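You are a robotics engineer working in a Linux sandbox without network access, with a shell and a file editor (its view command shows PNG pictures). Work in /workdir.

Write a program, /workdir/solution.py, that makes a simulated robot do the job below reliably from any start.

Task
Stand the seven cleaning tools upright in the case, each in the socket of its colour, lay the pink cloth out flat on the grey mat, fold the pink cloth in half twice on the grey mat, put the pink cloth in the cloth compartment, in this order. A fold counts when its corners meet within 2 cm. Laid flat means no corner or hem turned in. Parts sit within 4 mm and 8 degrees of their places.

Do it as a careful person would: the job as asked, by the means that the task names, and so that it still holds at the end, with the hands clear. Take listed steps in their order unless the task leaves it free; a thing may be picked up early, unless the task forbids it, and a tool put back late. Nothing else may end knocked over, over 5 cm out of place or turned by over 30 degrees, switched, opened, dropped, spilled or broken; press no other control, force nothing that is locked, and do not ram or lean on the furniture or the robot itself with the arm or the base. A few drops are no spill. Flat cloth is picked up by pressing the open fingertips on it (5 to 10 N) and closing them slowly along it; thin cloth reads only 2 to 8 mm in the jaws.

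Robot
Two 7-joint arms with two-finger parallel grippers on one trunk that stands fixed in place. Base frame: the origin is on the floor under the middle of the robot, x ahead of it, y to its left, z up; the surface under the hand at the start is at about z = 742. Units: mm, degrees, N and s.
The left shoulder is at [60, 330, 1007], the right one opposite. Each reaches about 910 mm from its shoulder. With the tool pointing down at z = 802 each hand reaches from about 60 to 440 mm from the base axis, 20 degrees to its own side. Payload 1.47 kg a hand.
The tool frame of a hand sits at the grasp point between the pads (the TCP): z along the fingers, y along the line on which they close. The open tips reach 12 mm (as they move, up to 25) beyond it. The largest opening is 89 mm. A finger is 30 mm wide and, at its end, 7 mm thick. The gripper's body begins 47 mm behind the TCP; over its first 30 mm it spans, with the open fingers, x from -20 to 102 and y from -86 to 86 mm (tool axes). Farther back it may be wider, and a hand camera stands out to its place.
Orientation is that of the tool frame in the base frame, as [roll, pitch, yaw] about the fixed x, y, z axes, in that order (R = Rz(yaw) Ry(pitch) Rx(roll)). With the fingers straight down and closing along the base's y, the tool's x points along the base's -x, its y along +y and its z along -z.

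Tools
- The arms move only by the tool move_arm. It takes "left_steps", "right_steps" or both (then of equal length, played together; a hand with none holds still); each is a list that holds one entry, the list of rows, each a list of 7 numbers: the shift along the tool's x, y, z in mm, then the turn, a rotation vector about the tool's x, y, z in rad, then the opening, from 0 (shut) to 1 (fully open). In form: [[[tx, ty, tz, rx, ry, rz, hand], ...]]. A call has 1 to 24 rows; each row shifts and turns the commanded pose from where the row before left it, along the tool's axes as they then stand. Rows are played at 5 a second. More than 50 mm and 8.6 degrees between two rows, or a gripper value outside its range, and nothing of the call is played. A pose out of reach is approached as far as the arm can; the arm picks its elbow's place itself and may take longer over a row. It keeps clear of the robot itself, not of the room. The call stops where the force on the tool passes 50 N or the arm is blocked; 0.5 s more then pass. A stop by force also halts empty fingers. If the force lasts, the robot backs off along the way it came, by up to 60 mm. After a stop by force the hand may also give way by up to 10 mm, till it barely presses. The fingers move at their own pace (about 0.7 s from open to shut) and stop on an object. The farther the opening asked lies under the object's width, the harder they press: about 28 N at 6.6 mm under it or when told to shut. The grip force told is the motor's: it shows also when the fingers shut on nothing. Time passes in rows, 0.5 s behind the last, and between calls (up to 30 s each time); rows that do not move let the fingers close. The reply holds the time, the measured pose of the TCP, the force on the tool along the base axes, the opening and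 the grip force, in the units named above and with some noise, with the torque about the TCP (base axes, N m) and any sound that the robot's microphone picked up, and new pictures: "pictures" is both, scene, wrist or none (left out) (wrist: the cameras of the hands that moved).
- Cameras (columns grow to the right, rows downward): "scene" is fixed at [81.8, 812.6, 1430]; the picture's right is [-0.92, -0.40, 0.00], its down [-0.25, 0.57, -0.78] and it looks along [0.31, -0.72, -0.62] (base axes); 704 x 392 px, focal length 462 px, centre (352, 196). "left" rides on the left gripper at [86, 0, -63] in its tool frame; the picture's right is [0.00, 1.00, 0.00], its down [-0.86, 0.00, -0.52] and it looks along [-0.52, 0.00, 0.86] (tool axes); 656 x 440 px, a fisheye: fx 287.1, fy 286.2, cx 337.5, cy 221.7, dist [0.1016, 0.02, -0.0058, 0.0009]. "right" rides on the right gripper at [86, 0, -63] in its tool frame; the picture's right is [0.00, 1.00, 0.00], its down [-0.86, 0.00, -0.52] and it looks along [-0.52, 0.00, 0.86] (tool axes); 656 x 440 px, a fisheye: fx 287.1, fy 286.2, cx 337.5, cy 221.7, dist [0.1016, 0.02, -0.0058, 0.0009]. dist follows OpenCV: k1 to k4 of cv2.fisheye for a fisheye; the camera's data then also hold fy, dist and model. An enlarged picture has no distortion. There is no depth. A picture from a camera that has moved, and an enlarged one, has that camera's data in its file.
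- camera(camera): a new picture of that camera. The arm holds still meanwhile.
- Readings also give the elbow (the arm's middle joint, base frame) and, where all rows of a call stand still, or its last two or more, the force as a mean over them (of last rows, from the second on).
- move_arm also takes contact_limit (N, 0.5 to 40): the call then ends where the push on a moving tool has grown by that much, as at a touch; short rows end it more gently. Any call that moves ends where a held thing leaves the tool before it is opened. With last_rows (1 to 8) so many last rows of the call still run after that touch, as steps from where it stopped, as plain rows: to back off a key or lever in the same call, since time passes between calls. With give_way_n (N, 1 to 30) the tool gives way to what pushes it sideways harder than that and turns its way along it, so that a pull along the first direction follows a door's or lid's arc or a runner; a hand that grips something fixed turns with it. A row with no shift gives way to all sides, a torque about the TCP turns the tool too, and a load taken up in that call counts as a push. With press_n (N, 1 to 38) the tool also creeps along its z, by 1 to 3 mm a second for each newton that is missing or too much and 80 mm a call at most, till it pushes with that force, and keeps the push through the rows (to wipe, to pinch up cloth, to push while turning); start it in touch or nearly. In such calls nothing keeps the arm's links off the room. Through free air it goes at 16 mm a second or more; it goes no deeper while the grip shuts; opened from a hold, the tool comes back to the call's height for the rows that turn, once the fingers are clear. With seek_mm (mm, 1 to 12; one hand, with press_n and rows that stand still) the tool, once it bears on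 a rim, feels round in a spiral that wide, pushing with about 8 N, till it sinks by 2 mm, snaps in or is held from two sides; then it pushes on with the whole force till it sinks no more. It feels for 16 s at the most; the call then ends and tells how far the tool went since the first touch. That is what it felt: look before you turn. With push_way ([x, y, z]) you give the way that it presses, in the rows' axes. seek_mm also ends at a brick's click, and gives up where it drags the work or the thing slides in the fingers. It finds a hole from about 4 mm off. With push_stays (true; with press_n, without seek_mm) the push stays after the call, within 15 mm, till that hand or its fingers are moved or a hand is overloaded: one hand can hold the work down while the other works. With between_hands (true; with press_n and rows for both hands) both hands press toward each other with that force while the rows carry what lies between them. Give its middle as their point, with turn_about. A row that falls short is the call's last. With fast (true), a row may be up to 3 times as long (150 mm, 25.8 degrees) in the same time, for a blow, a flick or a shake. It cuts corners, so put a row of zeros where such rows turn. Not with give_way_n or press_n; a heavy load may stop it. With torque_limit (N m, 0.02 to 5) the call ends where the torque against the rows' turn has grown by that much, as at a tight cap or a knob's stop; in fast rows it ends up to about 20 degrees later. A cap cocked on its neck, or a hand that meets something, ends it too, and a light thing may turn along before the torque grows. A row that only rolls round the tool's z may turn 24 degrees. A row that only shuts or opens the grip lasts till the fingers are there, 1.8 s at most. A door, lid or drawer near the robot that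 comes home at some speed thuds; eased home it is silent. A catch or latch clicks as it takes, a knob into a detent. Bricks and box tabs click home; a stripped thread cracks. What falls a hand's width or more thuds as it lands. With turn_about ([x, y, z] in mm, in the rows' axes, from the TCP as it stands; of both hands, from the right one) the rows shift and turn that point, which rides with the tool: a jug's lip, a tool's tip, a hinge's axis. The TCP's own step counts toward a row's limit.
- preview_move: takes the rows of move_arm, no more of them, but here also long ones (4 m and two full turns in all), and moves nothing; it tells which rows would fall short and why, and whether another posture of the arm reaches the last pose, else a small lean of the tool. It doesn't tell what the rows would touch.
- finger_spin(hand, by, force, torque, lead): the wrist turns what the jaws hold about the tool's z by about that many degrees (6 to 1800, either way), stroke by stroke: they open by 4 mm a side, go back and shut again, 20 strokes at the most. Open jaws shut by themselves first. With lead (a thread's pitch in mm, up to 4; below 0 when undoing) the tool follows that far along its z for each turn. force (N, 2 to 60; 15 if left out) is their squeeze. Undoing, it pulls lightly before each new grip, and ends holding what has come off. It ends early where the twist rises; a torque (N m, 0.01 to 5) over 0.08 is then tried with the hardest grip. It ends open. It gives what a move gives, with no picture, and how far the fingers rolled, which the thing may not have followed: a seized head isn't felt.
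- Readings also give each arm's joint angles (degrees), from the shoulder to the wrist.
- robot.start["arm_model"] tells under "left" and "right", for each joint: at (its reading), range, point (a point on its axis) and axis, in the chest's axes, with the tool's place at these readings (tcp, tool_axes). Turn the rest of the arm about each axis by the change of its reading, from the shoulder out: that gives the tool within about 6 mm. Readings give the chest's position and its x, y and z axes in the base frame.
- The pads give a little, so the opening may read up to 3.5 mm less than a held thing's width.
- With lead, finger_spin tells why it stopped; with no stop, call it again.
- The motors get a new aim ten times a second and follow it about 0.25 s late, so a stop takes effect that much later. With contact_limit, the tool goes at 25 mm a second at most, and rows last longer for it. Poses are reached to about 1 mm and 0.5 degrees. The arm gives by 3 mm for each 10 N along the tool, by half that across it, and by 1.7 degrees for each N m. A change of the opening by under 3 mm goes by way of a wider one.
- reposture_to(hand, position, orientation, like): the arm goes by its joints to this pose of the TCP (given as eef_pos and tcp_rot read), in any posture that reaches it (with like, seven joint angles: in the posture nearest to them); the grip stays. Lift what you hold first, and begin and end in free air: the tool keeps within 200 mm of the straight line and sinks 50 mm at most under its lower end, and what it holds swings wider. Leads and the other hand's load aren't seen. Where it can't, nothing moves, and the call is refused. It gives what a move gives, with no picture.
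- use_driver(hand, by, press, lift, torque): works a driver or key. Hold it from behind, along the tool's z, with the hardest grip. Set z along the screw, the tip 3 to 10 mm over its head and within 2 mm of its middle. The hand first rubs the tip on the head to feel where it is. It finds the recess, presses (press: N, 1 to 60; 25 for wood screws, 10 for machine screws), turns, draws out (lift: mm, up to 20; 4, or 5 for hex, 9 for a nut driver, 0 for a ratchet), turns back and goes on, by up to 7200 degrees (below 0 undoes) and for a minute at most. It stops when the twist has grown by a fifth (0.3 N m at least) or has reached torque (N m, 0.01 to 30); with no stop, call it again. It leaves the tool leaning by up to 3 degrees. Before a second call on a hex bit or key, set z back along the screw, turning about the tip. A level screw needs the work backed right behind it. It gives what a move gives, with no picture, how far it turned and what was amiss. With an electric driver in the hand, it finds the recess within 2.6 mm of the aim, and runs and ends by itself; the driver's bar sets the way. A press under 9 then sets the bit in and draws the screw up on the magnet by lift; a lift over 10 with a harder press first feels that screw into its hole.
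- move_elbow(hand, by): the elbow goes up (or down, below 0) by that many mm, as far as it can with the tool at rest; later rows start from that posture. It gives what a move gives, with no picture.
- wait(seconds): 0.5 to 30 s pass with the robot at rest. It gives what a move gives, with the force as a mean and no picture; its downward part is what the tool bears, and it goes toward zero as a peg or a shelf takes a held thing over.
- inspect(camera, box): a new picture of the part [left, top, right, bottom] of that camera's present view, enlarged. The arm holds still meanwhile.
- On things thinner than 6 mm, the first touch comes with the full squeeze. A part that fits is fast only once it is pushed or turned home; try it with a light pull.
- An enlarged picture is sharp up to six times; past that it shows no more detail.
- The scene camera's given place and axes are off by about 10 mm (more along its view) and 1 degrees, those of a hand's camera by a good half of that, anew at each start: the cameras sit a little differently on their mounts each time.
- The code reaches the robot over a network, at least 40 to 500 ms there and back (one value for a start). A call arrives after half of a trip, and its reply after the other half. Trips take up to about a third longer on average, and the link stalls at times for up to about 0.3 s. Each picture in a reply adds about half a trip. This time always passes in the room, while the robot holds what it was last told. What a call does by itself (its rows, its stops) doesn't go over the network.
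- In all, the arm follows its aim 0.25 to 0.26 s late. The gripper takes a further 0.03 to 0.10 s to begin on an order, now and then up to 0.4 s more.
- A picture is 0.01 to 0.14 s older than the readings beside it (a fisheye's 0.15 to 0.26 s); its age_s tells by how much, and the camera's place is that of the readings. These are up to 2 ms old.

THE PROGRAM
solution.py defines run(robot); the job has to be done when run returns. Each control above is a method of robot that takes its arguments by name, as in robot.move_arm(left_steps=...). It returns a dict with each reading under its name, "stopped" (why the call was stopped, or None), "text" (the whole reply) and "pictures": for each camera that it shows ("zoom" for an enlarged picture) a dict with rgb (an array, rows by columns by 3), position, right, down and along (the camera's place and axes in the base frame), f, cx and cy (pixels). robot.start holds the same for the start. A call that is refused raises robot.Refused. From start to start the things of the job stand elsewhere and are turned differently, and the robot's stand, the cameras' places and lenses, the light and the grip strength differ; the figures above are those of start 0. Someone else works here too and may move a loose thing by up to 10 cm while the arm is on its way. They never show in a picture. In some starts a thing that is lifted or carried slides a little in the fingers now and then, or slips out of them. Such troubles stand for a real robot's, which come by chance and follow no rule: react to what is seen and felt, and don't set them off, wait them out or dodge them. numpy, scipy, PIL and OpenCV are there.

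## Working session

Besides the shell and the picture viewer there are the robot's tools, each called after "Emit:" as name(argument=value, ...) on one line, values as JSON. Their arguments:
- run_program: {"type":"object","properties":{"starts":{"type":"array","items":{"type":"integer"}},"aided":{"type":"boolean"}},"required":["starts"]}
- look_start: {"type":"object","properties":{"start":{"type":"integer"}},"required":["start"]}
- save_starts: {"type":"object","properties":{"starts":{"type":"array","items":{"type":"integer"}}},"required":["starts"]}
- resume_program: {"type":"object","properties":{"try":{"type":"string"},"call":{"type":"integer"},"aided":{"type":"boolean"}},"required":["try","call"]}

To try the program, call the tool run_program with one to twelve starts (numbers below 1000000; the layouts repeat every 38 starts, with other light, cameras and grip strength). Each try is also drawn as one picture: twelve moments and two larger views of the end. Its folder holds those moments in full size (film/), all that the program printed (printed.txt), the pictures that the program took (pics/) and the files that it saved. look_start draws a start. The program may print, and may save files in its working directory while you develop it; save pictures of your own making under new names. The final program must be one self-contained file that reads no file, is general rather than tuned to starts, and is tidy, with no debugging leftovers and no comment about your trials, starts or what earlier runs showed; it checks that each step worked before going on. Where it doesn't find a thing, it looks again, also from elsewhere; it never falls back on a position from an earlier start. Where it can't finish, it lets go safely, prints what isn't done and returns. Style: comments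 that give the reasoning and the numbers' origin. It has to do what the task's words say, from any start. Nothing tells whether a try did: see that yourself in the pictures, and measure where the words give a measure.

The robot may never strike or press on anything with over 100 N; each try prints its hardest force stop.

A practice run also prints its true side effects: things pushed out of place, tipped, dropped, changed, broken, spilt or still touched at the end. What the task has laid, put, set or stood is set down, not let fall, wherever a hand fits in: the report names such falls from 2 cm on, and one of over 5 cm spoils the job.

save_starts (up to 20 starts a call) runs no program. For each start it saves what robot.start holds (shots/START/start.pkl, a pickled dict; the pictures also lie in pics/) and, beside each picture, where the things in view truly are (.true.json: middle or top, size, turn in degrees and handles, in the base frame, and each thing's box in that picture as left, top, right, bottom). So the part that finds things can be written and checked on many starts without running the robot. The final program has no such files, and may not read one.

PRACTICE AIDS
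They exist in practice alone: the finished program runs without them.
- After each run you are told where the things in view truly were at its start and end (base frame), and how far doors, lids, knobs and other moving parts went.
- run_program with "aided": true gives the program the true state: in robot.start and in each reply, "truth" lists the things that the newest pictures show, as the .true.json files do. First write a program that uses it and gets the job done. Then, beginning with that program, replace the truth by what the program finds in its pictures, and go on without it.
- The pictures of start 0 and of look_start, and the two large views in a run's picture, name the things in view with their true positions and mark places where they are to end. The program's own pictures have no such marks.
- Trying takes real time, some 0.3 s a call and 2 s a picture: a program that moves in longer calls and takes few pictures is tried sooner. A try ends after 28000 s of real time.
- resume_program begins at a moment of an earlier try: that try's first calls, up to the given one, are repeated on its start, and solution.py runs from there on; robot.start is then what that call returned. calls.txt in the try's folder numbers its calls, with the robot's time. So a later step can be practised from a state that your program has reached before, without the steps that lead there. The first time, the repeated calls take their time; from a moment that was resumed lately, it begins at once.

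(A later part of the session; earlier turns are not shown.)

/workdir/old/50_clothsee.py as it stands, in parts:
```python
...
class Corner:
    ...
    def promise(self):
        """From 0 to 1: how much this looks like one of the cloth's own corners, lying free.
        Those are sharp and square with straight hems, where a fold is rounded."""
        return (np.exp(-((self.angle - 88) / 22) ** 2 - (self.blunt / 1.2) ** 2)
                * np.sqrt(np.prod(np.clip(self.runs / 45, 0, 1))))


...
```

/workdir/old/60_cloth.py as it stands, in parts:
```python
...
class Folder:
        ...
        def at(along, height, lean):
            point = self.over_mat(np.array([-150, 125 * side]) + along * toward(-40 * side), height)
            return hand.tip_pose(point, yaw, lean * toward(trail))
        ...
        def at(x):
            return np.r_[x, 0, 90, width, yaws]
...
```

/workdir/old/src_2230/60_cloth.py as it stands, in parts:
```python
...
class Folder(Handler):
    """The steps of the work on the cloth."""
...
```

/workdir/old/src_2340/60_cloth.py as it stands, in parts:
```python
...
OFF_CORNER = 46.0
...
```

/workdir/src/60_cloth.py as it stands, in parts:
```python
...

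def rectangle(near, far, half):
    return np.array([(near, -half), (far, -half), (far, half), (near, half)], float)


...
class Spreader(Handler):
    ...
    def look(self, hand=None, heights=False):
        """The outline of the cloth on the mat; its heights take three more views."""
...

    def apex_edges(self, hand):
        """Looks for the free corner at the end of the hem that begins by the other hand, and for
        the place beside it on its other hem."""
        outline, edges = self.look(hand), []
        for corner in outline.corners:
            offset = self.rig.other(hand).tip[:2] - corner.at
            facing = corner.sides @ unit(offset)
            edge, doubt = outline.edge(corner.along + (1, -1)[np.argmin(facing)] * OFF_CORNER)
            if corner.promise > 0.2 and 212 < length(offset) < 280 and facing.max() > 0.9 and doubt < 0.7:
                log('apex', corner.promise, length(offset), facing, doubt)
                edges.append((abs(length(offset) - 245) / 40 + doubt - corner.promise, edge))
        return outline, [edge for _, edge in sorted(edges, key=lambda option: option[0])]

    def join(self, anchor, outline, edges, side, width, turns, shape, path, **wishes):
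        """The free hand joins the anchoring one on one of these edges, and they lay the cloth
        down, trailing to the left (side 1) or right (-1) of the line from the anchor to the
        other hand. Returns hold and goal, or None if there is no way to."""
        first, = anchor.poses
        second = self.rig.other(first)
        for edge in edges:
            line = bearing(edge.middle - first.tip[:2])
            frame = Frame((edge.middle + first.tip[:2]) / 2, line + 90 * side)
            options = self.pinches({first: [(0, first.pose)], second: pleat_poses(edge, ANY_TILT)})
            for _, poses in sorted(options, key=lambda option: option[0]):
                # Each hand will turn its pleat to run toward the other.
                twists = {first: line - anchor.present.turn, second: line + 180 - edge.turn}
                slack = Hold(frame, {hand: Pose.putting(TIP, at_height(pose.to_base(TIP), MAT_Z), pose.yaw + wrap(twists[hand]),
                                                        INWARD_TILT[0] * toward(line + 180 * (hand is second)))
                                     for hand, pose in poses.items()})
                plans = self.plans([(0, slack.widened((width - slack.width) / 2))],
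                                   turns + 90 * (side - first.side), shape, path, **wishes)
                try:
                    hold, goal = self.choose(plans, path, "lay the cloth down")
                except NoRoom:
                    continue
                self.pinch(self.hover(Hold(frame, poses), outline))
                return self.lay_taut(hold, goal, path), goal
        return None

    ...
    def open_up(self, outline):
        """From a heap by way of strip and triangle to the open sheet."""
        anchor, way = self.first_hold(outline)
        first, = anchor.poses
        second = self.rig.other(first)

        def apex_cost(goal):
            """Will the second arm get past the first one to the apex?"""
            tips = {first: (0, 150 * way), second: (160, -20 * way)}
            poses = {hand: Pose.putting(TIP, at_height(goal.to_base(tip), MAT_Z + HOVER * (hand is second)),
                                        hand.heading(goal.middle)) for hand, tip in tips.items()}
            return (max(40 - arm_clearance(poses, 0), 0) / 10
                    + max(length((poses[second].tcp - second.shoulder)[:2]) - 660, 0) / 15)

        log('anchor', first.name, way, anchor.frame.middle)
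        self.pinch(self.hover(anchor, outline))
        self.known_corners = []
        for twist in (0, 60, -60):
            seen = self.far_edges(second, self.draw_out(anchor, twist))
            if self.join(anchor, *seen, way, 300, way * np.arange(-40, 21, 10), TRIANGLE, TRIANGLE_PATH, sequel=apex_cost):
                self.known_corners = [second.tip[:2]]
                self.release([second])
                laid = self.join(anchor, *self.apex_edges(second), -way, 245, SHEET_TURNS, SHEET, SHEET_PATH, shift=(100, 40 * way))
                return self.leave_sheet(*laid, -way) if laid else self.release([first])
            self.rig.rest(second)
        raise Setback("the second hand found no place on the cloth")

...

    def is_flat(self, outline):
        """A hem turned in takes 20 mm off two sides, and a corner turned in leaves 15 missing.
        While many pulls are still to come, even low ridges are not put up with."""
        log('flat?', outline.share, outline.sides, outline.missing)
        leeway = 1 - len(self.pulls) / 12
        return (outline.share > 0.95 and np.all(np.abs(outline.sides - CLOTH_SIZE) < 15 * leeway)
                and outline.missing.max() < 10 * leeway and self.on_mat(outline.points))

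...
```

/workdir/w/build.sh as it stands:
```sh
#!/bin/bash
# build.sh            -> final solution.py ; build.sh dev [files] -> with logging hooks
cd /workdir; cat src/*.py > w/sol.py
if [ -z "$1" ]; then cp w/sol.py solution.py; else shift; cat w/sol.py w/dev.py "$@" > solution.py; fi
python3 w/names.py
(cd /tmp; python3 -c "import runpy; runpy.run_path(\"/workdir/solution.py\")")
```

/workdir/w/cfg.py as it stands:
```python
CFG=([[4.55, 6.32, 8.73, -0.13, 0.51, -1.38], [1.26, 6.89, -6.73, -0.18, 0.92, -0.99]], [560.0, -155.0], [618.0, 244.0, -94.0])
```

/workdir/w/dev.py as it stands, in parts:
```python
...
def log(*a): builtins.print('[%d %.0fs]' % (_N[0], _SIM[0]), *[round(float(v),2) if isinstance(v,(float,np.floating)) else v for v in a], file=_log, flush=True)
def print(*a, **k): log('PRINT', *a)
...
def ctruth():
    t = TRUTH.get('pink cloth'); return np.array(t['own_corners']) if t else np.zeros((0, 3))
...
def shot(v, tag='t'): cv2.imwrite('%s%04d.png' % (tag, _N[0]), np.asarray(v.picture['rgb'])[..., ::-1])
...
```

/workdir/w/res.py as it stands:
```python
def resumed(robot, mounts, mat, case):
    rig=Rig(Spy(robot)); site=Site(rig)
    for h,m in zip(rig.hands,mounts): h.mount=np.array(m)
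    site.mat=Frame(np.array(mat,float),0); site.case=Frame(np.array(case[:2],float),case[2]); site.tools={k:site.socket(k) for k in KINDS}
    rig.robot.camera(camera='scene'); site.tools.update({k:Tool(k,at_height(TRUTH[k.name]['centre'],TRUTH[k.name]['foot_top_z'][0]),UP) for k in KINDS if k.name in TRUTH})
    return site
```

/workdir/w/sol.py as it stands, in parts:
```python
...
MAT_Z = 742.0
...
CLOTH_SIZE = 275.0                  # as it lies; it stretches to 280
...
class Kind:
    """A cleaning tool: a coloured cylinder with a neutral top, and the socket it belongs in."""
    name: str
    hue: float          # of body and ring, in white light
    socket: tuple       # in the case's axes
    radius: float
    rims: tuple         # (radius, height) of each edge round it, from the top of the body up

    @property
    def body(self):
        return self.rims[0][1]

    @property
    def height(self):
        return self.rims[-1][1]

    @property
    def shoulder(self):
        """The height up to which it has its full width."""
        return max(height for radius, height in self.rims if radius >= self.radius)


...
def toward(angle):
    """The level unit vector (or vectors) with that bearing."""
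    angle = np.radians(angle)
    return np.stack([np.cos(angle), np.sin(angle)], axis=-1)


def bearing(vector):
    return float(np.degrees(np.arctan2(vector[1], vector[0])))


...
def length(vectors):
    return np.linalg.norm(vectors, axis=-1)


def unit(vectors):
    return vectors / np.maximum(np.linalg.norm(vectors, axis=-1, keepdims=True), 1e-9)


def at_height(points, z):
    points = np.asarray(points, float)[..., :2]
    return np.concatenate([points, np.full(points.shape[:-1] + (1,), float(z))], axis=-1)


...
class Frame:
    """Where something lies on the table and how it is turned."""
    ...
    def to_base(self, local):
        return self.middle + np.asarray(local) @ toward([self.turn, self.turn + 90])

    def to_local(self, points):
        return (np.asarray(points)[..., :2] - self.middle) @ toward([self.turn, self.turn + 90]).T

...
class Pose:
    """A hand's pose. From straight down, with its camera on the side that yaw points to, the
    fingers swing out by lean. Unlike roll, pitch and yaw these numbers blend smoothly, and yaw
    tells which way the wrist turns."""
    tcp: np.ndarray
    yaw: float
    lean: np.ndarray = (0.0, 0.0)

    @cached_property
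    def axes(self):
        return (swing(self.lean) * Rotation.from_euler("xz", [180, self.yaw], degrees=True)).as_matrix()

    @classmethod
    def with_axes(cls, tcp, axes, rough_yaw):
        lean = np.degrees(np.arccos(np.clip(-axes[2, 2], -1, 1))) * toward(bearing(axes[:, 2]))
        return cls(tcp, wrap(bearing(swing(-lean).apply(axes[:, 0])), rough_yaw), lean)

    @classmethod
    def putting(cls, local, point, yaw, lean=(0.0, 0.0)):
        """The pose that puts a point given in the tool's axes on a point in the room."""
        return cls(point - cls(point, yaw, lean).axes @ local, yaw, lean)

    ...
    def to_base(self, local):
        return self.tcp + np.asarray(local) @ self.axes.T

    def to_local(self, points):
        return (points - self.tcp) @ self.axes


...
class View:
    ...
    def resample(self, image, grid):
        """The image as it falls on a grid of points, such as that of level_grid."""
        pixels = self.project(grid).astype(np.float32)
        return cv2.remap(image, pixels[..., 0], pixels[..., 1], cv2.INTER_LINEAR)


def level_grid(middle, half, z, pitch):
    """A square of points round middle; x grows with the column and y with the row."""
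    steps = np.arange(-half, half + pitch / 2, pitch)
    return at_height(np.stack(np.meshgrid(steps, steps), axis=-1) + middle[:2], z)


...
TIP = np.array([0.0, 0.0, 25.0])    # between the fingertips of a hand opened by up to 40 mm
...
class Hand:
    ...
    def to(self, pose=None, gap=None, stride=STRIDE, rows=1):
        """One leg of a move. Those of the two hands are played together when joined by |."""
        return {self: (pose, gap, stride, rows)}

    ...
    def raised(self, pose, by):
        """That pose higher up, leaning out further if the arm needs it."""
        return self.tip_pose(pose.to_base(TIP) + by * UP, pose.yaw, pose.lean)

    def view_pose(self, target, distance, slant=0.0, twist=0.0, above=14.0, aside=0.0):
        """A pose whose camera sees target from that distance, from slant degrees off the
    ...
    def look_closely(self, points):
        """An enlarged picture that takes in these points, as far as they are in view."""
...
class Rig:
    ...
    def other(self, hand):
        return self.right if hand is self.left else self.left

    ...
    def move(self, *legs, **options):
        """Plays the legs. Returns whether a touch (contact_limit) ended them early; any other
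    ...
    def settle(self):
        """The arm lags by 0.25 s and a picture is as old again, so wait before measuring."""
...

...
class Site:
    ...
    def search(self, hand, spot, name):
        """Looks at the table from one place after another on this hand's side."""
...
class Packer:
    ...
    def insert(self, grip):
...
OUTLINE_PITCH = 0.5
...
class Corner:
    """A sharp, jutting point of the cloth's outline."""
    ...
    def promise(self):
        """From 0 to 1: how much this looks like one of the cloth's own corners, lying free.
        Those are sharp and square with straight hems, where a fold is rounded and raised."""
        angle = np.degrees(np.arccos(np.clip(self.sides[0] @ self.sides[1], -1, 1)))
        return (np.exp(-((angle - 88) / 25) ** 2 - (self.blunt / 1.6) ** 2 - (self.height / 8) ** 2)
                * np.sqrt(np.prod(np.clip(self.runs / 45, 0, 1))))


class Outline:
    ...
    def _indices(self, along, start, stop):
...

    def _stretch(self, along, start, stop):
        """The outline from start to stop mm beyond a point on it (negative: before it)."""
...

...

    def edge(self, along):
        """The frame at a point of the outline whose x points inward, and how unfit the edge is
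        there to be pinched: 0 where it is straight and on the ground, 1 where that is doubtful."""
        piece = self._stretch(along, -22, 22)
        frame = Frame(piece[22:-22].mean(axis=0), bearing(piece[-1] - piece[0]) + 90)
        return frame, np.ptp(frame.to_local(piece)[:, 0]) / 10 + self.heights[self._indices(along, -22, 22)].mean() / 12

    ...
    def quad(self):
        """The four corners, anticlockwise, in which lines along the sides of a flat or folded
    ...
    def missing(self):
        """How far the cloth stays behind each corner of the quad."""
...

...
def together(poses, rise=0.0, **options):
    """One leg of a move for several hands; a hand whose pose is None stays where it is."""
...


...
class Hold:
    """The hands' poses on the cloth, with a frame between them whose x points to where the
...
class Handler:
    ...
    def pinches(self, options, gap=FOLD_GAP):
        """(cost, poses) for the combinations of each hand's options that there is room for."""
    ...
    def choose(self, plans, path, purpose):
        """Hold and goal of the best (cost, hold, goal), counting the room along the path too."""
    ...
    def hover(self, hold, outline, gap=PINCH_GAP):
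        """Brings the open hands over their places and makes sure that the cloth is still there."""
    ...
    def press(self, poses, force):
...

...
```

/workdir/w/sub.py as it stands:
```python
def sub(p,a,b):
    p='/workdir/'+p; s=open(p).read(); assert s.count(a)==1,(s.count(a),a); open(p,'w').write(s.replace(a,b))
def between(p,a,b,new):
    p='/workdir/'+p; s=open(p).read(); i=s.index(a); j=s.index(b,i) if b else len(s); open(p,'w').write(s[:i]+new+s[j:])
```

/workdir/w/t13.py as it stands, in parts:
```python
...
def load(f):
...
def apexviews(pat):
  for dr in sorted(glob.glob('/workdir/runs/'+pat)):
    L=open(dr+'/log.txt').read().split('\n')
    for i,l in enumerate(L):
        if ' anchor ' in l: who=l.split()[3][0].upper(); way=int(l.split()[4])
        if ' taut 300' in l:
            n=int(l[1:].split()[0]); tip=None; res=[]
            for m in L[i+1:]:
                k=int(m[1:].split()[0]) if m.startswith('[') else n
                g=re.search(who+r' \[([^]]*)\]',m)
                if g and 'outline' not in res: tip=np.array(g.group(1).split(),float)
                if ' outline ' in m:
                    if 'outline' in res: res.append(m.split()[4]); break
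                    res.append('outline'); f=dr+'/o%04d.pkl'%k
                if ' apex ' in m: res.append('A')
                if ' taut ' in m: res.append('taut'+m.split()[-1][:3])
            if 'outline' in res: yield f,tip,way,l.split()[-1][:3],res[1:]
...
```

View /workdir/w/a.png

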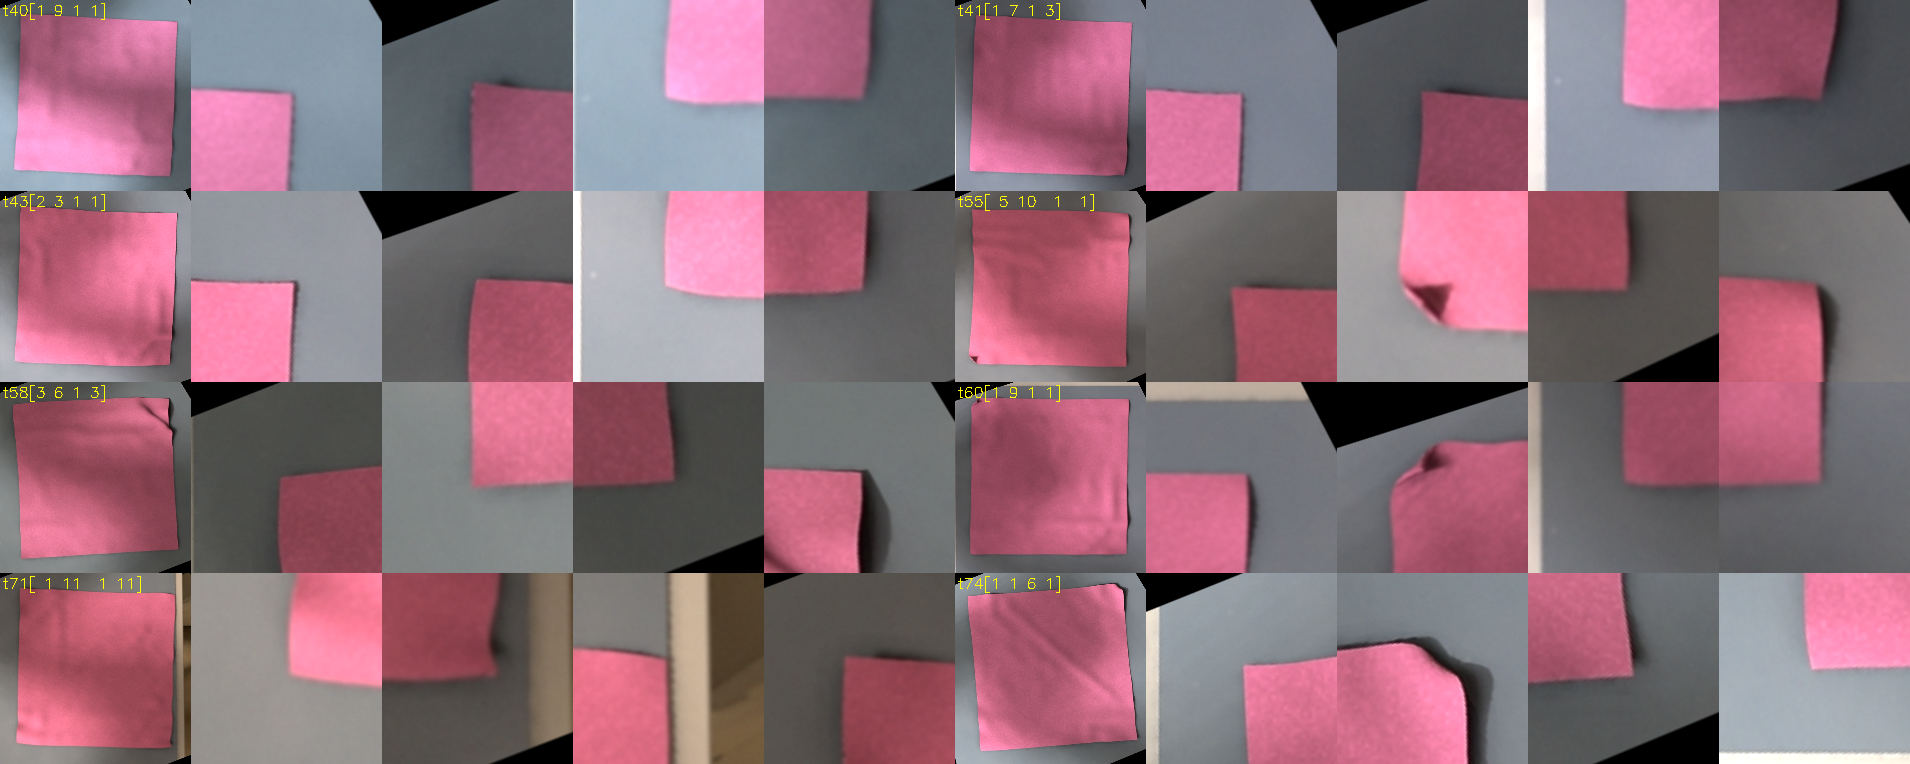

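```bash
cd /workdir; cat > /tmp/e.py <<'E'
import sys; sys.path.insert(0,'/workdir/w')
from sub import sub
s=open('/workdir/src/50_clothsee.py').read()
a=s.index("    @cached_property\n    def corners(self):"); b=s.index("    def edge(self, along):")
s=s[:a]+'''    def corners_at(self, scale):
        """The outline's corners, best first, each judged by the stretch from a half to twice
        that far off on either side."""
        reach = int(scale / OUTLINE_PITCH)
        chords = (np.roll(self.points, -reach, axis=0) - self.points) @ [1, 1j]
        bend = np.degrees(np.angle(chords * np.roll(chords, reach).conj()))
        corners = []
        for index in np.flatnonzero((bend > 35) & (bend == maximum_filter1d(bend, 2 * reach, mode="wrap"))):
            along, anchors, sides, runs = index * OUTLINE_PITCH, [], [], []
            for way in (1, -1):
                far = self._stretch(along, way * scale / 2, way * 330)
                first, _, last = thirds = far[:reach // 2 * 3].reshape(3, -1, 2).mean(axis=1)
                # A hem may curve gently; it has ended where it has swerved by 30 degrees.
                swerved = unit(far[reach:] - far[:-reach]) @ unit(last - first) < np.cos(np.radians(30))
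                anchors.append(thirds.mean(axis=0))
                sides.append(unit(last - first))
                runs.append(scale + OUTLINE_PITCH * np.argmax(np.r_[swerved, True]))
            meet = anchors[0] + sides[0] * np.linalg.lstsq(np.c_[sides[0], -sides[1]], anchors[1] - anchors[0], rcond=None)[0][0]
            corners.append(Corner(along, self.points[index], np.array(sides), np.array(runs),
                                  length(self._stretch(along, -0.8 * scale, 0.8 * scale) - meet).min(),
                                  np.percentile(self.heights[self._indices(along, -14, 14)], 70)))
        return sorted(corners, key=lambda corner: -corner.promise)

    @cached_property
    def corners(self):
        return self.corners_at(5)

    @cached_property
    def broad_corners(self):
        """Those that are about square as a whole, whatever has become of their tips."""
        return [corner for corner in self.corners_at(24) if 50 < corner.angle < 125]

'''+s[b:]
s=s.replace('''    @property
    def promise(self):''','''    @property
    def angle(self):
        return np.degrees(np.arccos(np.clip(self.sides[0] @ self.sides[1], -1, 1)))

    @property
    def promise(self):''').replace('''        angle = np.degrees(np.arccos(np.clip(self.sides[0] @ self.sides[1], -1, 1)))
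        return (np.exp(-((angle - 88)''','''        return (np.exp(-((self.angle - 88)''')
open('/workdir/src/50_clothsee.py','w').write(s)
E
python3 /tmp/e.py; cat src/*.py > w/sol.py; cat > w/t15.py <<'E'
import sys; sys.path.insert(0,'/workdir/w')
from t13 import *
for pat in sys.argv[1:]:
  for f,tip,way,w,res in apexviews(pat):
    d,v,o=load(f); C=d['truth']; r=[]
    for c in o.broad_corners:
        off=tip[:2]-c.at; fa=c.sides@unit(off)
        if 150<length(off)<310 and fa.max()>.7:
            r.append('%s d%d f%.2f a%d e%.1f w%d h%d'%('T%d'%np.argmin(length(C[:,:2]-c.at)) if length(C[:,:2]-c.at).min()<22 else '--',length(off),fa.max(),c.angle,o.edge(c.along+(1,-1)[np.argmin(fa)]*46)[1],(1,-1)[np.argmin(fa)]*way,c.runs[np.argmin(fa)]))
    print(f[14:17]+f[23:-4],way,w,res[-2:],r)
E
python3 w/t15.py '077*' '064*' '062*'
```

```text
07738/o0267 1 256 ['0.51'] ['T0 d303 f0.71 a99 e1.5 w-1 h43', 'T1 d196 f0.99 a91 e0.0 w-1 h265']
07738/o0323 1 303 ['0.55'] ['T3 d221 f0.97 a118 e0.3 w-1 h255']
07738/o0381 1 296 ['0.42'] []
07738/o0437 -1 250 ['taut213', '0.48'] ['T3 d229 f0.91 a104 e0.1 w-1 h186']
07740/o0270 1 287 ['taut220', '0.75'] ['T2 d230 f0.99 a88 e0.1 w-1 h239', '-- d291 f1.00 a108 e1.2 w1 h51']
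07741/o0263 1 290 ['taut231', '0.8'] ['-- d301 f1.00 a104 e1.8 w1 h47', 'T2 d252 f0.99 a87 e0.1 w-1 h213']
07743/o0282 1 260 ['taut224', '0.79'] ['T2 d248 f0.98 a87 e0.0 w-1 h186']
07749/o0264 1 248 ['taut219', '0.57'] ['-- d257 f0.97 a92 e0.1 w1 h87', 'T2 d237 f0.97 a89 e0.0 w-1 h78']
07749/o0373 1 319 ['0.55'] ['-- d304 f1.00 a113 e0.1 w1 h77', 'T1 d202 f1.00 a98 e0.2 w-1 h130']
07751/o0267 -1 305 ['0.41'] ['T1 d187 f1.00 a119 e0.7 w-1 h41', 'T3 d228 f0.84 a120 e0.0 w-1 h187']
07751/o0324 1 267 ['0.45'] ['T1 d214 f0.98 a88 e0.1 w-1 h245']
07751/o0380 1 244 ['0.37'] ['T0 d280 f0.92 a59 e0.3 w1 h237', 'T1 d156 f1.00 a94 e0.1 w-1 h173']
07751/o0439 1 268 ['0.38'] ['T1 d158 f1.00 a90 e0.1 w-1 h264']
07751/o0494 1 276 ['taut259', '0.37'] ['T0 d287 f0.93 a58 e0.1 w1 h205']
07755/o0260 -1 302 ['taut222', '0.8'] ['T2 d193 f1.00 a103 e1.0 w-1 h39', 'T0 d242 f0.99 a91 e0.1 w-1 h221', '-- d301 f0.99 a93 e0.9 w1 h42']
07755/o0395 1 309 ['0.49'] ['T0 d260 f0.99 a95 e0.1 w-1 h232']
07755/o0468 1 310 ['taut238', '0.88'] ['T3 d262 f0.97 a97 e0.2 w-1 h229']
07758/o0314 -1 284 ['taut213', '0.83'] ['T0 d250 f0.98 a88 e0.1 w-1 h140', 'T1 d304 f0.83 a71 e0.5 w-1 h62']
07760/o0263 1 283 ['taut219', '0.74'] ['T2 d233 f0.98 a87 e0.0 w-1 h175', 'T1 d284 f0.96 a101 e1.3 w-1 h42', '-- d292 f0.98 a80 e1.1 w1 h41']
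07771/o0263 1 291 ['0.42'] []
07771/o0319 1 275 ['taut233', '0.85'] ['T0 d254 f0.98 a89 e0.1 w-1 h246', '-- d290 f0.99 a105 e0.8 w1 h61']
07774/o0318 1 265 ['0.46'] ['T0 d209 f0.97 a92 e0.1 w-1 h231', 'T1 d279 f0.97 a52 e0.7 w1 h234']
07774/o0409 1 322 ['taut244', '0.81'] ['T3 d251 f0.99 a91 e0.2 w-1 h234']
0641/o0108 1 281 ['taut215', '0.67'] ['T2 d243 f0.99 a88 e0.1 w-1 h159']
0641/o0179 1 284 ['taut229', '0.82'] ['T0 d247 f0.98 a89 e0.0 w-1 h206', '-- d278 f1.00 a94 e1.3 w1 h24']
06410/o0106 1 296 ['taut216', '0.84'] ['T0 d199 f1.00 a92 e1.2 w-1 h41', 'T2 d236 f0.94 a100 e0.0 w-1 h181', '-- d295 f1.00 a102 e1.2 w1 h37']
0642/o0111 1 295 ['taut224', '0.82'] ['T2 d246 f0.99 a88 e0.1 w-1 h188']
06422/o0108 1 287 ['taut211', '0.79'] ['T2 d242 f0.97 a89 e0.0 w-1 h247']
06427/o0108 1 276 ['taut261', '0.51'] ['T0 d208 f1.00 a88 e0.1 w-1 h66']
06427/o0178 1 312 ['taut192', '0.63'] ['T1 d216 f1.00 a91 e0.1 w-1 h246']
06430/o0109 1 309 ['taut226', '0.83'] ['T2 d248 f0.98 a93 e0.0 w-1 h233']
06431/o0108 1 231 ['taut204', '0.59'] ['T2 d232 f0.97 a89 e0.1 w-1 h75', '-- d250 f1.00 a81 e0.3 w1 h90']
06431/o0211 1 290 ['taut232', '0.85'] ['T0 d234 f0.99 a94 e0.4 w-1 h203', 'T3 d307 f0.90 a82 e0.7 w-1 h49', '-- d279 f1.00 a118 e1.7 w1 h48']
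06434/o0108 1 256 ['taut180', '0.44'] ['T0 d210 f0.99 a87 e0.0 w-1 h73', '-- d293 f0.85 a66 e0.1 w-1 h100']
06434/o0182 -1 294 ['0.39'] ['T3 d252 f0.79 a117 e0.8 w-1 h50', 'T1 d213 f1.00 a86 e0.7 w-1 h56']
06434/o0240 -1 298 ['0.65'] ['T1 d245 f0.97 a95 e0.1 w-1 h223', '-- d283 f1.00 a96 e0.2 w1 h72']
0644/o0110 1 273 ['taut214', '0.76'] ['T2 d225 f0.97 a88 e0.0 w-1 h169', '-- d273 f0.94 a99 e1.2 w1 h40', 'T1 d275 f0.99 a82 e1.0 w-1 h41']
0646/o0107 1 254 ['taut225', '0.76'] ['T2 d220 f0.99 a85 e0.0 w-1 h215', '-- d264 f1.00 a79 e0.4 w1 h67']
0647/o0108 1 309 ['taut238', '0.82'] ['T2 d259 f0.99 a90 e0.0 w-1 h238']
0649/o0107 1 295 ['taut220', '0.81'] ['T2 d238 f0.99 a88 e0.1 w-1 h241', '-- d301 f1.00 a107 e1.3 w1 h48']
0621/o0109 1 284 ['taut214', '0.71'] ['T2 d237 f0.99 a88 e0.0 w-1 h195', 'T1 d298 f0.73 a99 e0.6 w-1 h38', '-- d298 f0.97 a65 e1.1 w1 h36']
0622/o0112 1 296 ['taut224', '0.94'] ['T0 d207 f1.00 a113 e0.9 w-1 h38', 'T2 d242 f0.79 a118 e0.0 w-1 h176', '-- d305 f1.00 a91 e1.4 w1 h40']
06220/o0182 -1 213 ['0.33'] ['-- d236 f0.78 a119 e0.7 w-1 h66', '-- d240 f0.99 a83 e1.0 w1 h38']
06222/o0112 1 252 ['taut219', '0.76'] ['T2 d241 f0.99 a90 e0.1 w-1 h214', '-- d225 f0.88 a124 e0.1 w1 h64', '-- d286 f0.91 a75 e0.2 w1 h216']
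06227/o0109 1 275 ['taut231', '0.79'] ['T2 d233 f0.99 a87 e0.0 w-1 h203', '-- d281 f1.00 a112 e1.0 w1 h55']
06234/o0111 1 288 ['taut220', '0.86'] ['T2 d244 f0.99 a86 e0.0 w-1 h205', '-- d282 f1.00 a110 e0.7 w1 h59']
0624/o0114 1 287 ['taut221', '0.84'] ['T2 d239 f0.98 a90 e0.3 w-1 h252', '-- d297 f0.98 a81 e0.9 w1 h44']
0626/o0111 1 268 ['taut224', '0.74'] ['T2 d240 f0.98 a86 e0.0 w-1 h193', '-- d273 f1.00 a82 e1.0 w1 h50']
0627/o0111 1 294 ['taut192', '0.5'] ['T2 d231 f0.99 a88 e0.1 w-1 h187', '-- d300 f0.98 a98 e1.0 w1 h52', 'T1 d300 f0.83 a116 e1.1 w-1 h54']
0629/o0109 1 274 ['taut219', '0.86'] ['T2 d217 f0.99 a87 e0.0 w-1 h201', '-- d284 f0.99 a101 e1.1 w1 h52', 'T1 d289 f0.83 a109 e1.1 w-1 h55']
```

```bash
cd /workdir; cat > w/t16.py <<'E'
import sys; sys.path.insert(0,'/workdir/w')
from t13 import *
ims=[]
for pat in sys.argv[1:]:
 for dr in sorted(glob.glob('/workdir/runs/'+pat)):
    ns=[int(l[1:].split()[0]) for l in open(dr+'/log.txt') if re.search(r'\] flat\? (1\.|0\.9[5-9])',l)]
    for n in ns[-1:]:
            d,v,o=load(dr+'/o%04d.pkl'%n); C=d['truth']
            for k,q in enumerate(o.quad):
                i=np.argmin(length(C[:,:2]-q)); c=C[i]
                b=min(o.broad_corners,key=lambda c:length(c.at-q))
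                fr=Frame(q,bearing(o.quad.mean(0)-q)); L=fr.to_local(o.points); L=L[L[:,0]<L[:,0].min()+12]
                sup=L[:,0].min()-((L[:,0]-L[:,1]).min()+(L[:,0]+L[:,1]).min())/2
                if max(sup,b.blunt,o.missing[k])>2.5:
                    g=level_grid(q,30,742,30/75); im=np.ascontiguousarray(np.clip(v.resample(v.rgb,g)*1.4,0,255).astype('u1').transpose(1,0,2)[::-1,::-1,::-1])
                    cv2.putText(im,'%s %d^%d i%d'%(dr[14:17]+dr[23:],i,c[2]-742,fr.to_local(c)[0]),(2,12),0,.42,(0,255,255)); cv2.putText(im,'m%.0f b%.1f s%.1f'%(o.missing[k],b.blunt,sup),(2,145),0,.45,(0,255,255)); ims.append((sup,im))
ims=[i for _,i in sorted(ims,key=lambda x:-x[0])]
while len(ims)%10: ims.append(0*ims[0])
cv2.imwrite('/workdir/w/a.png',np.vstack([np.hstack(ims[i:i+10]) for i in range(0,len(ims),10)]))
E
python3 w/t16.py '077*' '064*' '062*'
```

```text
(no output)
```

View /workdir/w/a.png

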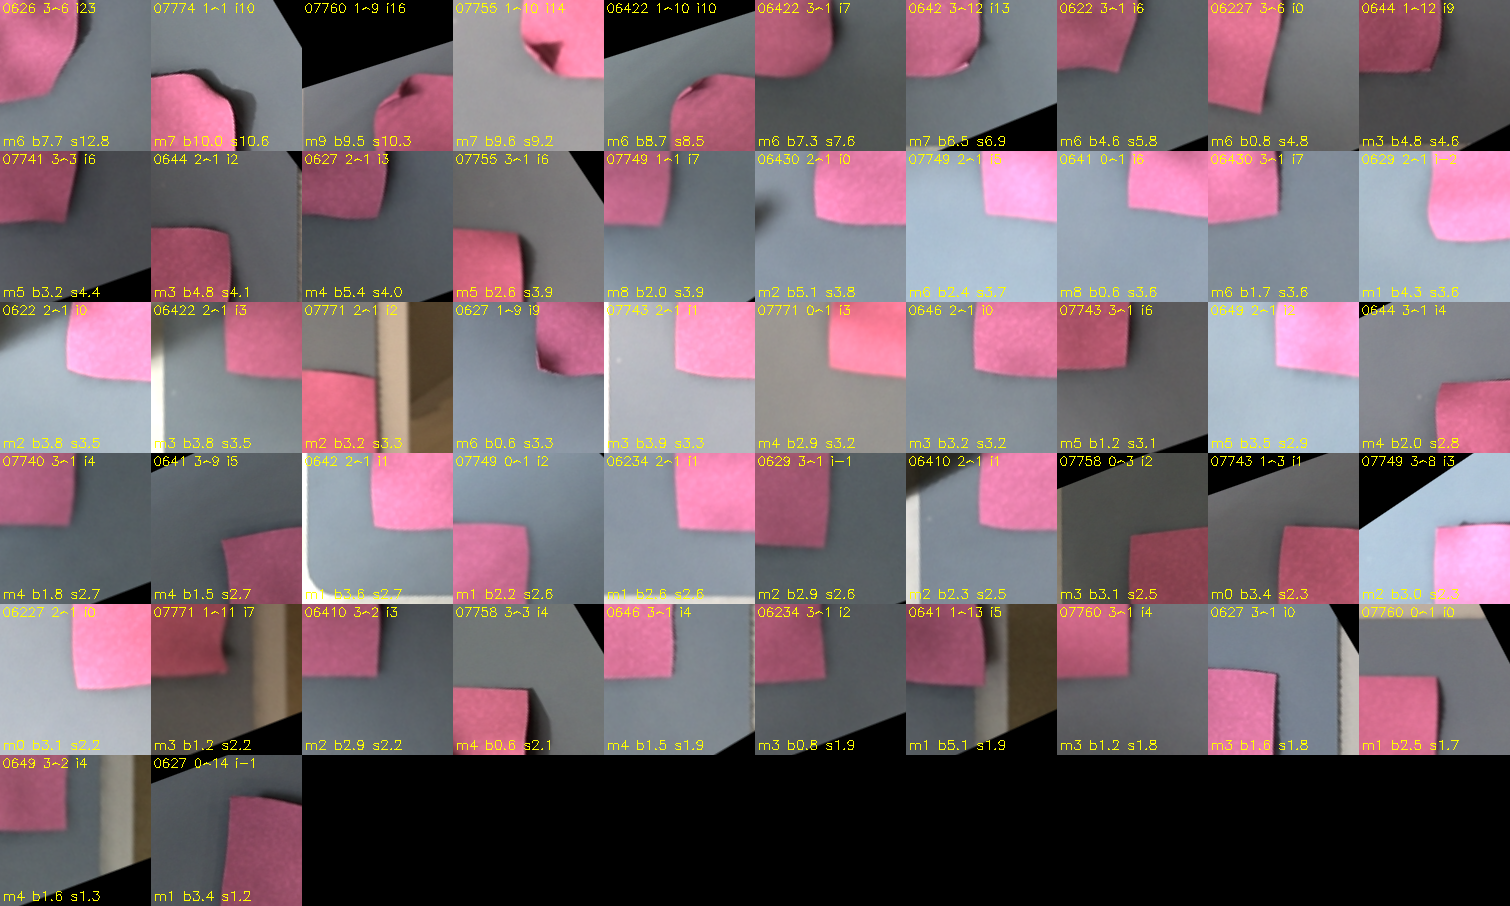

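```bash
cd /workdir; cat > /tmp/e.py <<'E'
import sys; sys.path.insert(0,'/workdir/w')
from sub import sub
s=open('/workdir/src/60_cloth.py').read()
a=s.index("    def apex_edges(self, hand):"); b=s.index("    def join(self")
s=s[:a]+'''    def apex_edges(self, hand, way):
        """Looks for the free corner at the end of the hem that begins by the other hand, and for
        the place beside it on its other hem, which lies that way along the outline."""
        outline, edges = self.look(hand), []
        for corner in outline.broad_corners:
            offset = self.rig.other(hand).tip[:2] - corner.at
            edge, doubt = outline.edge(corner.along + way * OFF_CORNER)
            if 150 < length(offset) < CLOTH_SIZE and corner.sides[int(way > 0)] @ unit(offset) > 0.75 and doubt < 0.7:
                log('apex', corner.blunt, length(offset), corner.runs, doubt)
                edges.append((doubt - corner.runs[int(way < 0)] / 200, edge))
        return outline, [edge for _, edge in sorted(edges, key=lambda option: option[0])]

'''+s[b:]
s=s.replace("*self.apex_edges(second), -way,","*self.apex_edges(second, -way), -way,")
a=s.index("    def is_flat(self")
s=s[:a]+'''    def stroke(self, outline, corner, path):
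        """Strokes a corner with closed fingertips, at heights taken from a touch on the cloth."""
        frame = Frame(corner.at, bearing(corner.sides.sum(axis=0)))
        touch = at_height(frame.to_base((STROKE_TOUCH, 0)), MAT_Z + 2)
        options = [(abs(lean) / 10, Pose.putting(TIP, touch, frame.turn + side, -lean * toward(frame.turn)))
                   for lean in (0, 12, 24, 36) for side in (90, -90)]
        plans = [(cost + hand.side / 2, Hold(frame, poses), frame)
                 for hand in self.rig.hands for cost, poses in self.pinches({hand: options}, 0)]
        hold, _ = self.choose(plans, [(inward - STROKE_TOUCH, height) for inward, height in path], "smooth a corner")
        self.press(self.hover(hold, outline, 0), 3)
        hold = Hold(frame, {hand: hand.pose for hand in hold.poses})
        for inward, height in ((STROKE_TOUCH, 14), *path):
            self.rig.move(together(hold.at(frame, inward - STROKE_TOUCH, height), stride=4))
        self.rig.move(together({hand: hand.raised(hand.pose, 90) for hand in hold.poses}, stride=20))

'''+s[a:]
s=s.replace('''

def rectangle(''','''
# Strokes over a corner that is turned in, as (distance within its crease, height). The outward
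# one turns back an ear that lies on top; the inward one rolls the crease over one that is under.
STROKE_TOUCH = 32.0
OUTWARD, INWARD = ((STROKE_TOUCH, 5), (STROKE_TOUCH, 1.5), (-10, 1.5)), ((-6, 14), (-6, 10), (4, 7), (13, 0))


def rectangle(''',1)
open('/workdir/src/60_cloth.py','w').write(s)
E
python3 /tmp/e.py
cat > w/exp24.py <<'E'
def run(robot):
    site=resumed(robot,*CFG); f=Folder(site); rig=site.rig
    try:
        o=f.look(); c=max(o.broad_corners,key=lambda c:c.blunt); at=c.at
        for path in SEQ+[None]:
            c=min(o.broad_corners,key=lambda c:length(c.at-at)); fr=Frame(c.at,bearing(c.sides.sum(0))); C=ctruth(); t=C[np.argmin(length(C[:,:2]-at))]
            log('EAR',c.blunt,c.at,fr.to_local(t),t[2]-742,TRUTH['pink cloth']['top_z']-742,o.sides)
            h=rig.right; rig.move(h.to(h.view_pose(at_height(at,742),200,20,aside=30))); rig.settle(); shot(h.look_closely(level_grid(at,35,742,35)))
            if path: f.stroke(o,c,path); o=f.look()
    except Exception:
        log(traceback.format_exc())
E
python3 w/mkcfg.py 077_start74; echo 'SEQ=[INWARD,INWARD,OUTWARD,INWARD]' >> w/cfg.py; w/build.sh dev w/cfg.py w/res.py w/hooks.py w/exp24.py
```

```text
(no output)
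```

Emit:
resume_program(try="077_start74", call=481, aided=true)

```text
start 74: the program ran to its end; ended at 874 s after 92 calls; force stops 1, the hardest at 50 N; side effects: none; picture: runs/078_start74/film.png
truly, at the start (base frame, mm): black kit case middle [648.0, 271.0, 755.0], turned -99.0 degrees; blue screen spray middle [566.0, 38.0, 790.0], turned 18.0 degrees; red air duster middle [611.0, 476.0, 792.0], turned 30.0 degrees; purple dropper bottle middle [456.0, -54.0, 755.0], turned 121.0 degrees; yellow keyboard brush middle [463.0, 378.0, 783.0], turned -122.0 degrees; green gel pot middle [504.0, 498.0, 768.0], turned 95.0 degrees; orange swab tube middle [443.0, 312.0, 782.0], turned 113.0 degrees; teal lens pen middle [453.0, 230.0, 778.0], turned -149.0 degrees; pink cloth middle [547.0, -131.0, 761.0], its own corners [[485.0, -69.0, 743.0], [532.0, -159.0, 743.0], [560.0, -160.0, 762.0], [540.0, -50.0, 743.0]], 27% lying open; grey mat top [610.0, -105.0, 742.0], turned -90.0 degrees; cloth compartment top [639.0, 217.0, 746.0], turned -99.0 degrees
truly, at the end (base frame, mm): black kit case middle [648.0, 271.0, 755.0], turned -99.0 degrees; blue screen spray middle [728.0, 382.0, 794.0], turned 93.0 degrees; red air duster middle [668.0, 392.0, 798.0], turned 28.0 degrees; purple dropper bottle middle [607.0, 402.0, 785.0], turned 49.0 degrees; yellow keyboard brush middle [728.0, 329.0, 789.0], turned -151.0 degrees; green gel pot middle [682.0, 335.0, 774.0], turned 74.0 degrees; orange swab tube middle [634.0, 344.0, 788.0], turned 117.0 degrees; teal lens pen middle [592.0, 349.0, 784.0], turned -111.0 degrees; pink cloth middle [596.0, -103.0, 744.0], its own corners [[723.0, 48.0, 743.0], [736.0, -222.0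, 746.0], [471.0, -254.0, 748.0], [447.0, 23.0, 743.0]], 100% lying open; grey mat top [610.0, -105.0, 742.0], turned -90.0 degrees; cloth compartment top [639.0, 217.0, 746.0], turned -99.0 degrees; light switch rocker middle [936.0, -280.0, 1143.0], turned to 7.0 degrees (shut -7.0, open 7.0)
truly, parts that move: light switch rocker turns from -7 (shut) to 7 (open) degrees: 7 at the start, 7 to 7 on the way, 7 at the end
```

```bash
cd /workdir; grep -E "EAR|Trace|Error" runs/078*/log.txt | cut -c1-200; python3 w/mont.py 5 380 runs/078*/t0*.png
```

```text
[8 768s] EAR 11.37 [ 736.8 -227.8] [ 3.6 -5.9] 1.0 10.0 [279.2 276.3 278.6 279.7]
[28 794s] EAR 4.57 [ 741.7 -216.6] [4.3 7.8] 4.0 12.0 [279.  276.3 278.6 279.7]
[49 820s] EAR 2.03 [ 740.9 -215.2] [5.1 8.7] 5.0 12.0 [277.9 276.1 279.3 279.9]
[69 846s] EAR 9.49 [ 745.2 -219.3] [4.6 5.7] 1.0 11.0 [279.1 277.7 278.4 280. ]
[89 871s] EAR 3.88 [ 744.9 -214. ] [ 3.9 11.4] 4.0 11.0 [278.9 277.6 278.5 280.1]
```

View /workdir/w/a.png

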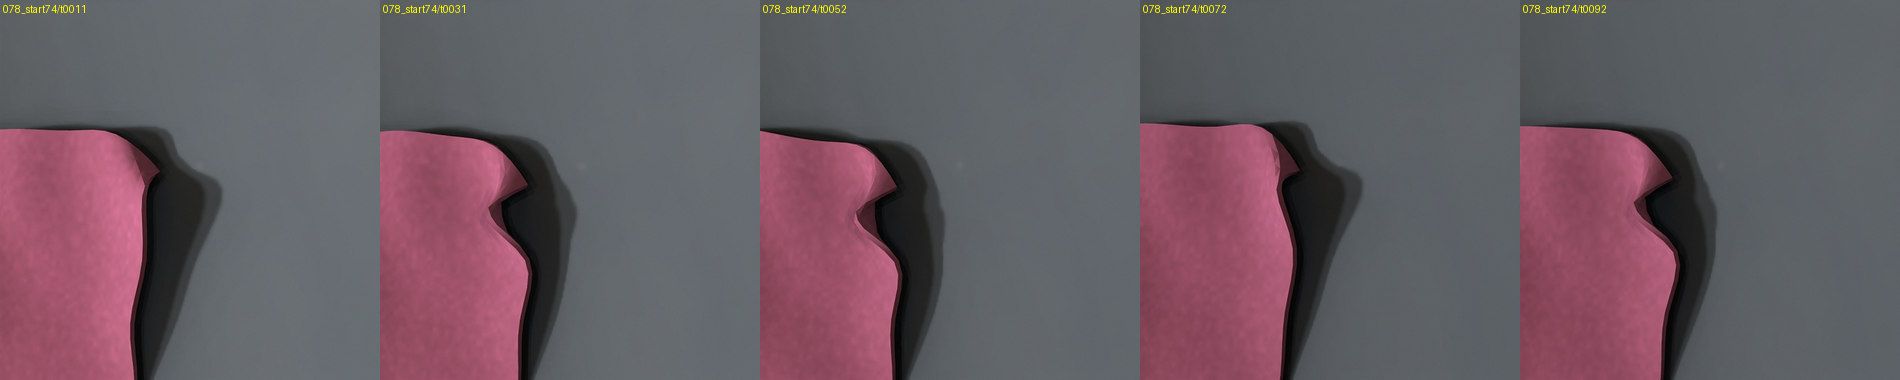

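```bash
cd /workdir; for s in 40 41 43 58 60 71 74; do echo == $s; grep -E "\] (FOLDED|stow |hang|stowed\?|STOWED|folded\? 2|pinched l)" runs/077_start$s/log.txt | tail -7 | sed -E 's/np.float64//g; s/([0-9]\.[0-9])[0-9]+/\1/g; s/, /,/g; s/^\[[0-9]* [0-9]*s\] //' | cut -c1-170; done; python3 w/mont.py 7 270 $(for s in 40 41 43 58 60 71 74; do ls runs/077_start$s/o0*.png | tail -2 | head -1; done) $(for s in 40 41 43 58 60 71 74; do ls runs/077_start$s/s0*.png | tail -1; done) $(for s in 40 41 43 58 60 71 74; do ls runs/077_start$s/o0*.png | tail -1; done)
```

```text
== 40
FOLDED max 7 [[-157,63,6],[-163,64,1],[-163,63,3],[-157,62,4]] top 15.0
folded? 2 [127.1 138.9 129.  139.2] [0.8 1.1 3.8 0.4]
stow -49.2 138.1 45.0 1 [(0.0)] [(0.0),(0.0),(0.0),(0.0),(0.0),(0.0)]
pinched l 4.4 corner [-1.2 -0.3 -0.1]
hang max 21 [[88,0,320],[91,0,299],[90,0,303],[92,-1,308]] top 326.0
stowed? [127.6 136.  126.4 142.2] [10.5  2.3  1.7  1. ] [83.4 77. ]
STOWED True ([2,4,5,8,8,11],[13.0,5.0,7.0,11.0]) [[-51.0,-67.0],[-56.0,-73.0],[-56.0,-71.0],[-55.0,-67.0]]
== 41
FOLDED max 13 [[-165,57,8],[-160,65,1],[-160,62,3],[-153,62,11]] top 23.0
folded? 2 [130.  138.3 134.6 140.8] [1.7 1.4 3.2 6.8]
stow -47.7 -121.9 -135.0 1 [(0.0)] [(0.0),(0.0),(0.0),(0.0),(0.0),(0.0)]
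pinched l 2.1 corner [-4.1 -0.6 -0.8]
hang max 22 [[92,3,322],[83,2,301],[89,2,308],[95,3,316]] top 334.0
stowed? [135.7 136.3 146.2 122.9] [1.2 3.1 6.7 0.2] [90.1 98.8]
STOWED False ([8,8,15,18,18,19],[6.0,5.0,5.0,9.0]) [[42.0,67.0],[34.0,51.0],[49.0,62.0],[51.0,56.0]]
== 43
FOLDED max 11 [[-162,60,11],[-159,60,1],[-156,64,2],[-161,58,9]] top 22.0
folded? 2 [129.7 137.5 130.1 140.2] [2.1 1.2 1.8 2.2]
stow -47.9 123.7 45.0 1 [(0.0)] [(0.0),(0.0),(0.0),(0.0),(0.0),(0.0)]
pinched l 3.3 corner [-5.  -0.1  1.2]
hang max 20 [[82,0,316],[80,0,296],[80,1,308],[82,1,310]] top 326.0
stowed? [122.2 137.3 128.  138.2] [0.9 0.5 2.  2.1] [72.  67.5]
STOWED True ([4,6,9,9,12,12],[14.0,5.0,10.0,13.0]) [[-56.0,-62.0],[-64.0,-62.0],[-68.0,-59.0],[-60.0,-63.0]]
== 58
FOLDED max 7 [[-159,62,1],[-163,60,6],[-160,66,7],[-157,61,8]] top 30.0
folded? 2 [127.7 139.1 126.6 144.5] [1.4 3.2 0.4 0.3]
stow -49.8 -127.8 -45.0 1 [(0.0)] [(0.0),(0.0),(0.0),(0.0),(0.0),(0.0)]
pinched l 3.5 corner [-4.6 -0.6 -1.2]
hang max 21 [[82,1,300],[84,1,307],[84,1,312],[92,0,319]] top 326.0
stowed? [140.7 131.7 144.  129.2] [ 4.9 11.7  4.3  2. ] [67.9 77.5]
STOWED True ([4,7,10,11,14,18],[5.0,10.0,13.0,14.0]) [[-68.0,57.0],[-63.0,65.0],[-60.0,66.0],[-53.0,62.0]]
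== 60
FOLDED max 8 [[-165,62,9],[-163,61,1],[-163,63,2],[-164,61,7]] top 17.0
folded? 2 [129.7 138.5 128.7 140.4] [2.8 1.2 2.4 0.2]
stow -47.2 -123.2 -135.0 1 [(10.0)] [(0.0),(0.0),(0.0),(0.0),(6.0),(12.0)]
pinched l 6.6 corner [-4.3 -2.2 -1. ]
hang max 29 [[75,-1,325],[88,-2,298],[80,3,306],[81,-1,310]] top 332.0
stowed? [127.9 124.2 145.2 131.3] [4.8 2.2 6.7 1.7] [75.4 81.1]
STOWED True ([4,12,13,15,17,19],[20.0,8.0,10.0,19.0]) [[48.0,77.0],[47.0,70.0],[65.0,71.0],[52.0,74.0]]
== 71
FOLDED max 17 [[-159,55,1],[-157,54,3],[-152,54,15],[-162,52,1]] top 31.0
folded? 2 [142.8 137.4 136.7 140.7] [5.7 4.2 2.4 2.4]
stow -46.8 -131.8 -135.0 1 [(0.0)] [(0.0),(0.0),(0.0),(0.0),(0.0),(0.0)]
pinched l 5.3 corner [-0.9  0.9  5. ]
hang max 31 [[84,4,319],[85,0,312],[88,6,331],[85,-1,300]] top 331.0
stowed? [129.4 121.6 147.4 142.8] [5.3 1.4 1.6 4.8] [78.6 74.1]
STOWED True ([7,8,9,10,14,15],[8.0,6.0,13.0,5.0]) [[71.0,60.0],[57.0,64.0],[56.0,60.0],[62.0,59.0]]
== 74
FOLDED max 16 [[-156,66,1],[-148,56,9],[-156,69,2],[-158,63,1]] top 23.0
folded? 2 [144.1 139.2 141.8 142.5] [1.9 1.4 2.7 4.3]
stow -47.3 -144.5 -45.0 1 [(0.0)] [(0.0),(0.0),(0.0),(0.0),(0.0),(0.0)]
pinched l 5.1 corner [ 5.5 -1.6 -4.9]
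hang max 23 [[91,-2,310],[94,-2,326],[96,-1,303],[94,1,304]] top 334.0
stowed? [144.3 132.8 138.6 142.2] [3.2 2.1 0.9 2.3] [77.8 78.6]
STOWED True ([2,3,4,8,10,11],[7.0,14.0,9.0,8.0]) [[-62.0,59.0],[-56.0,52.0],[-59.0,59.0],[-59.0,61.0]]
```

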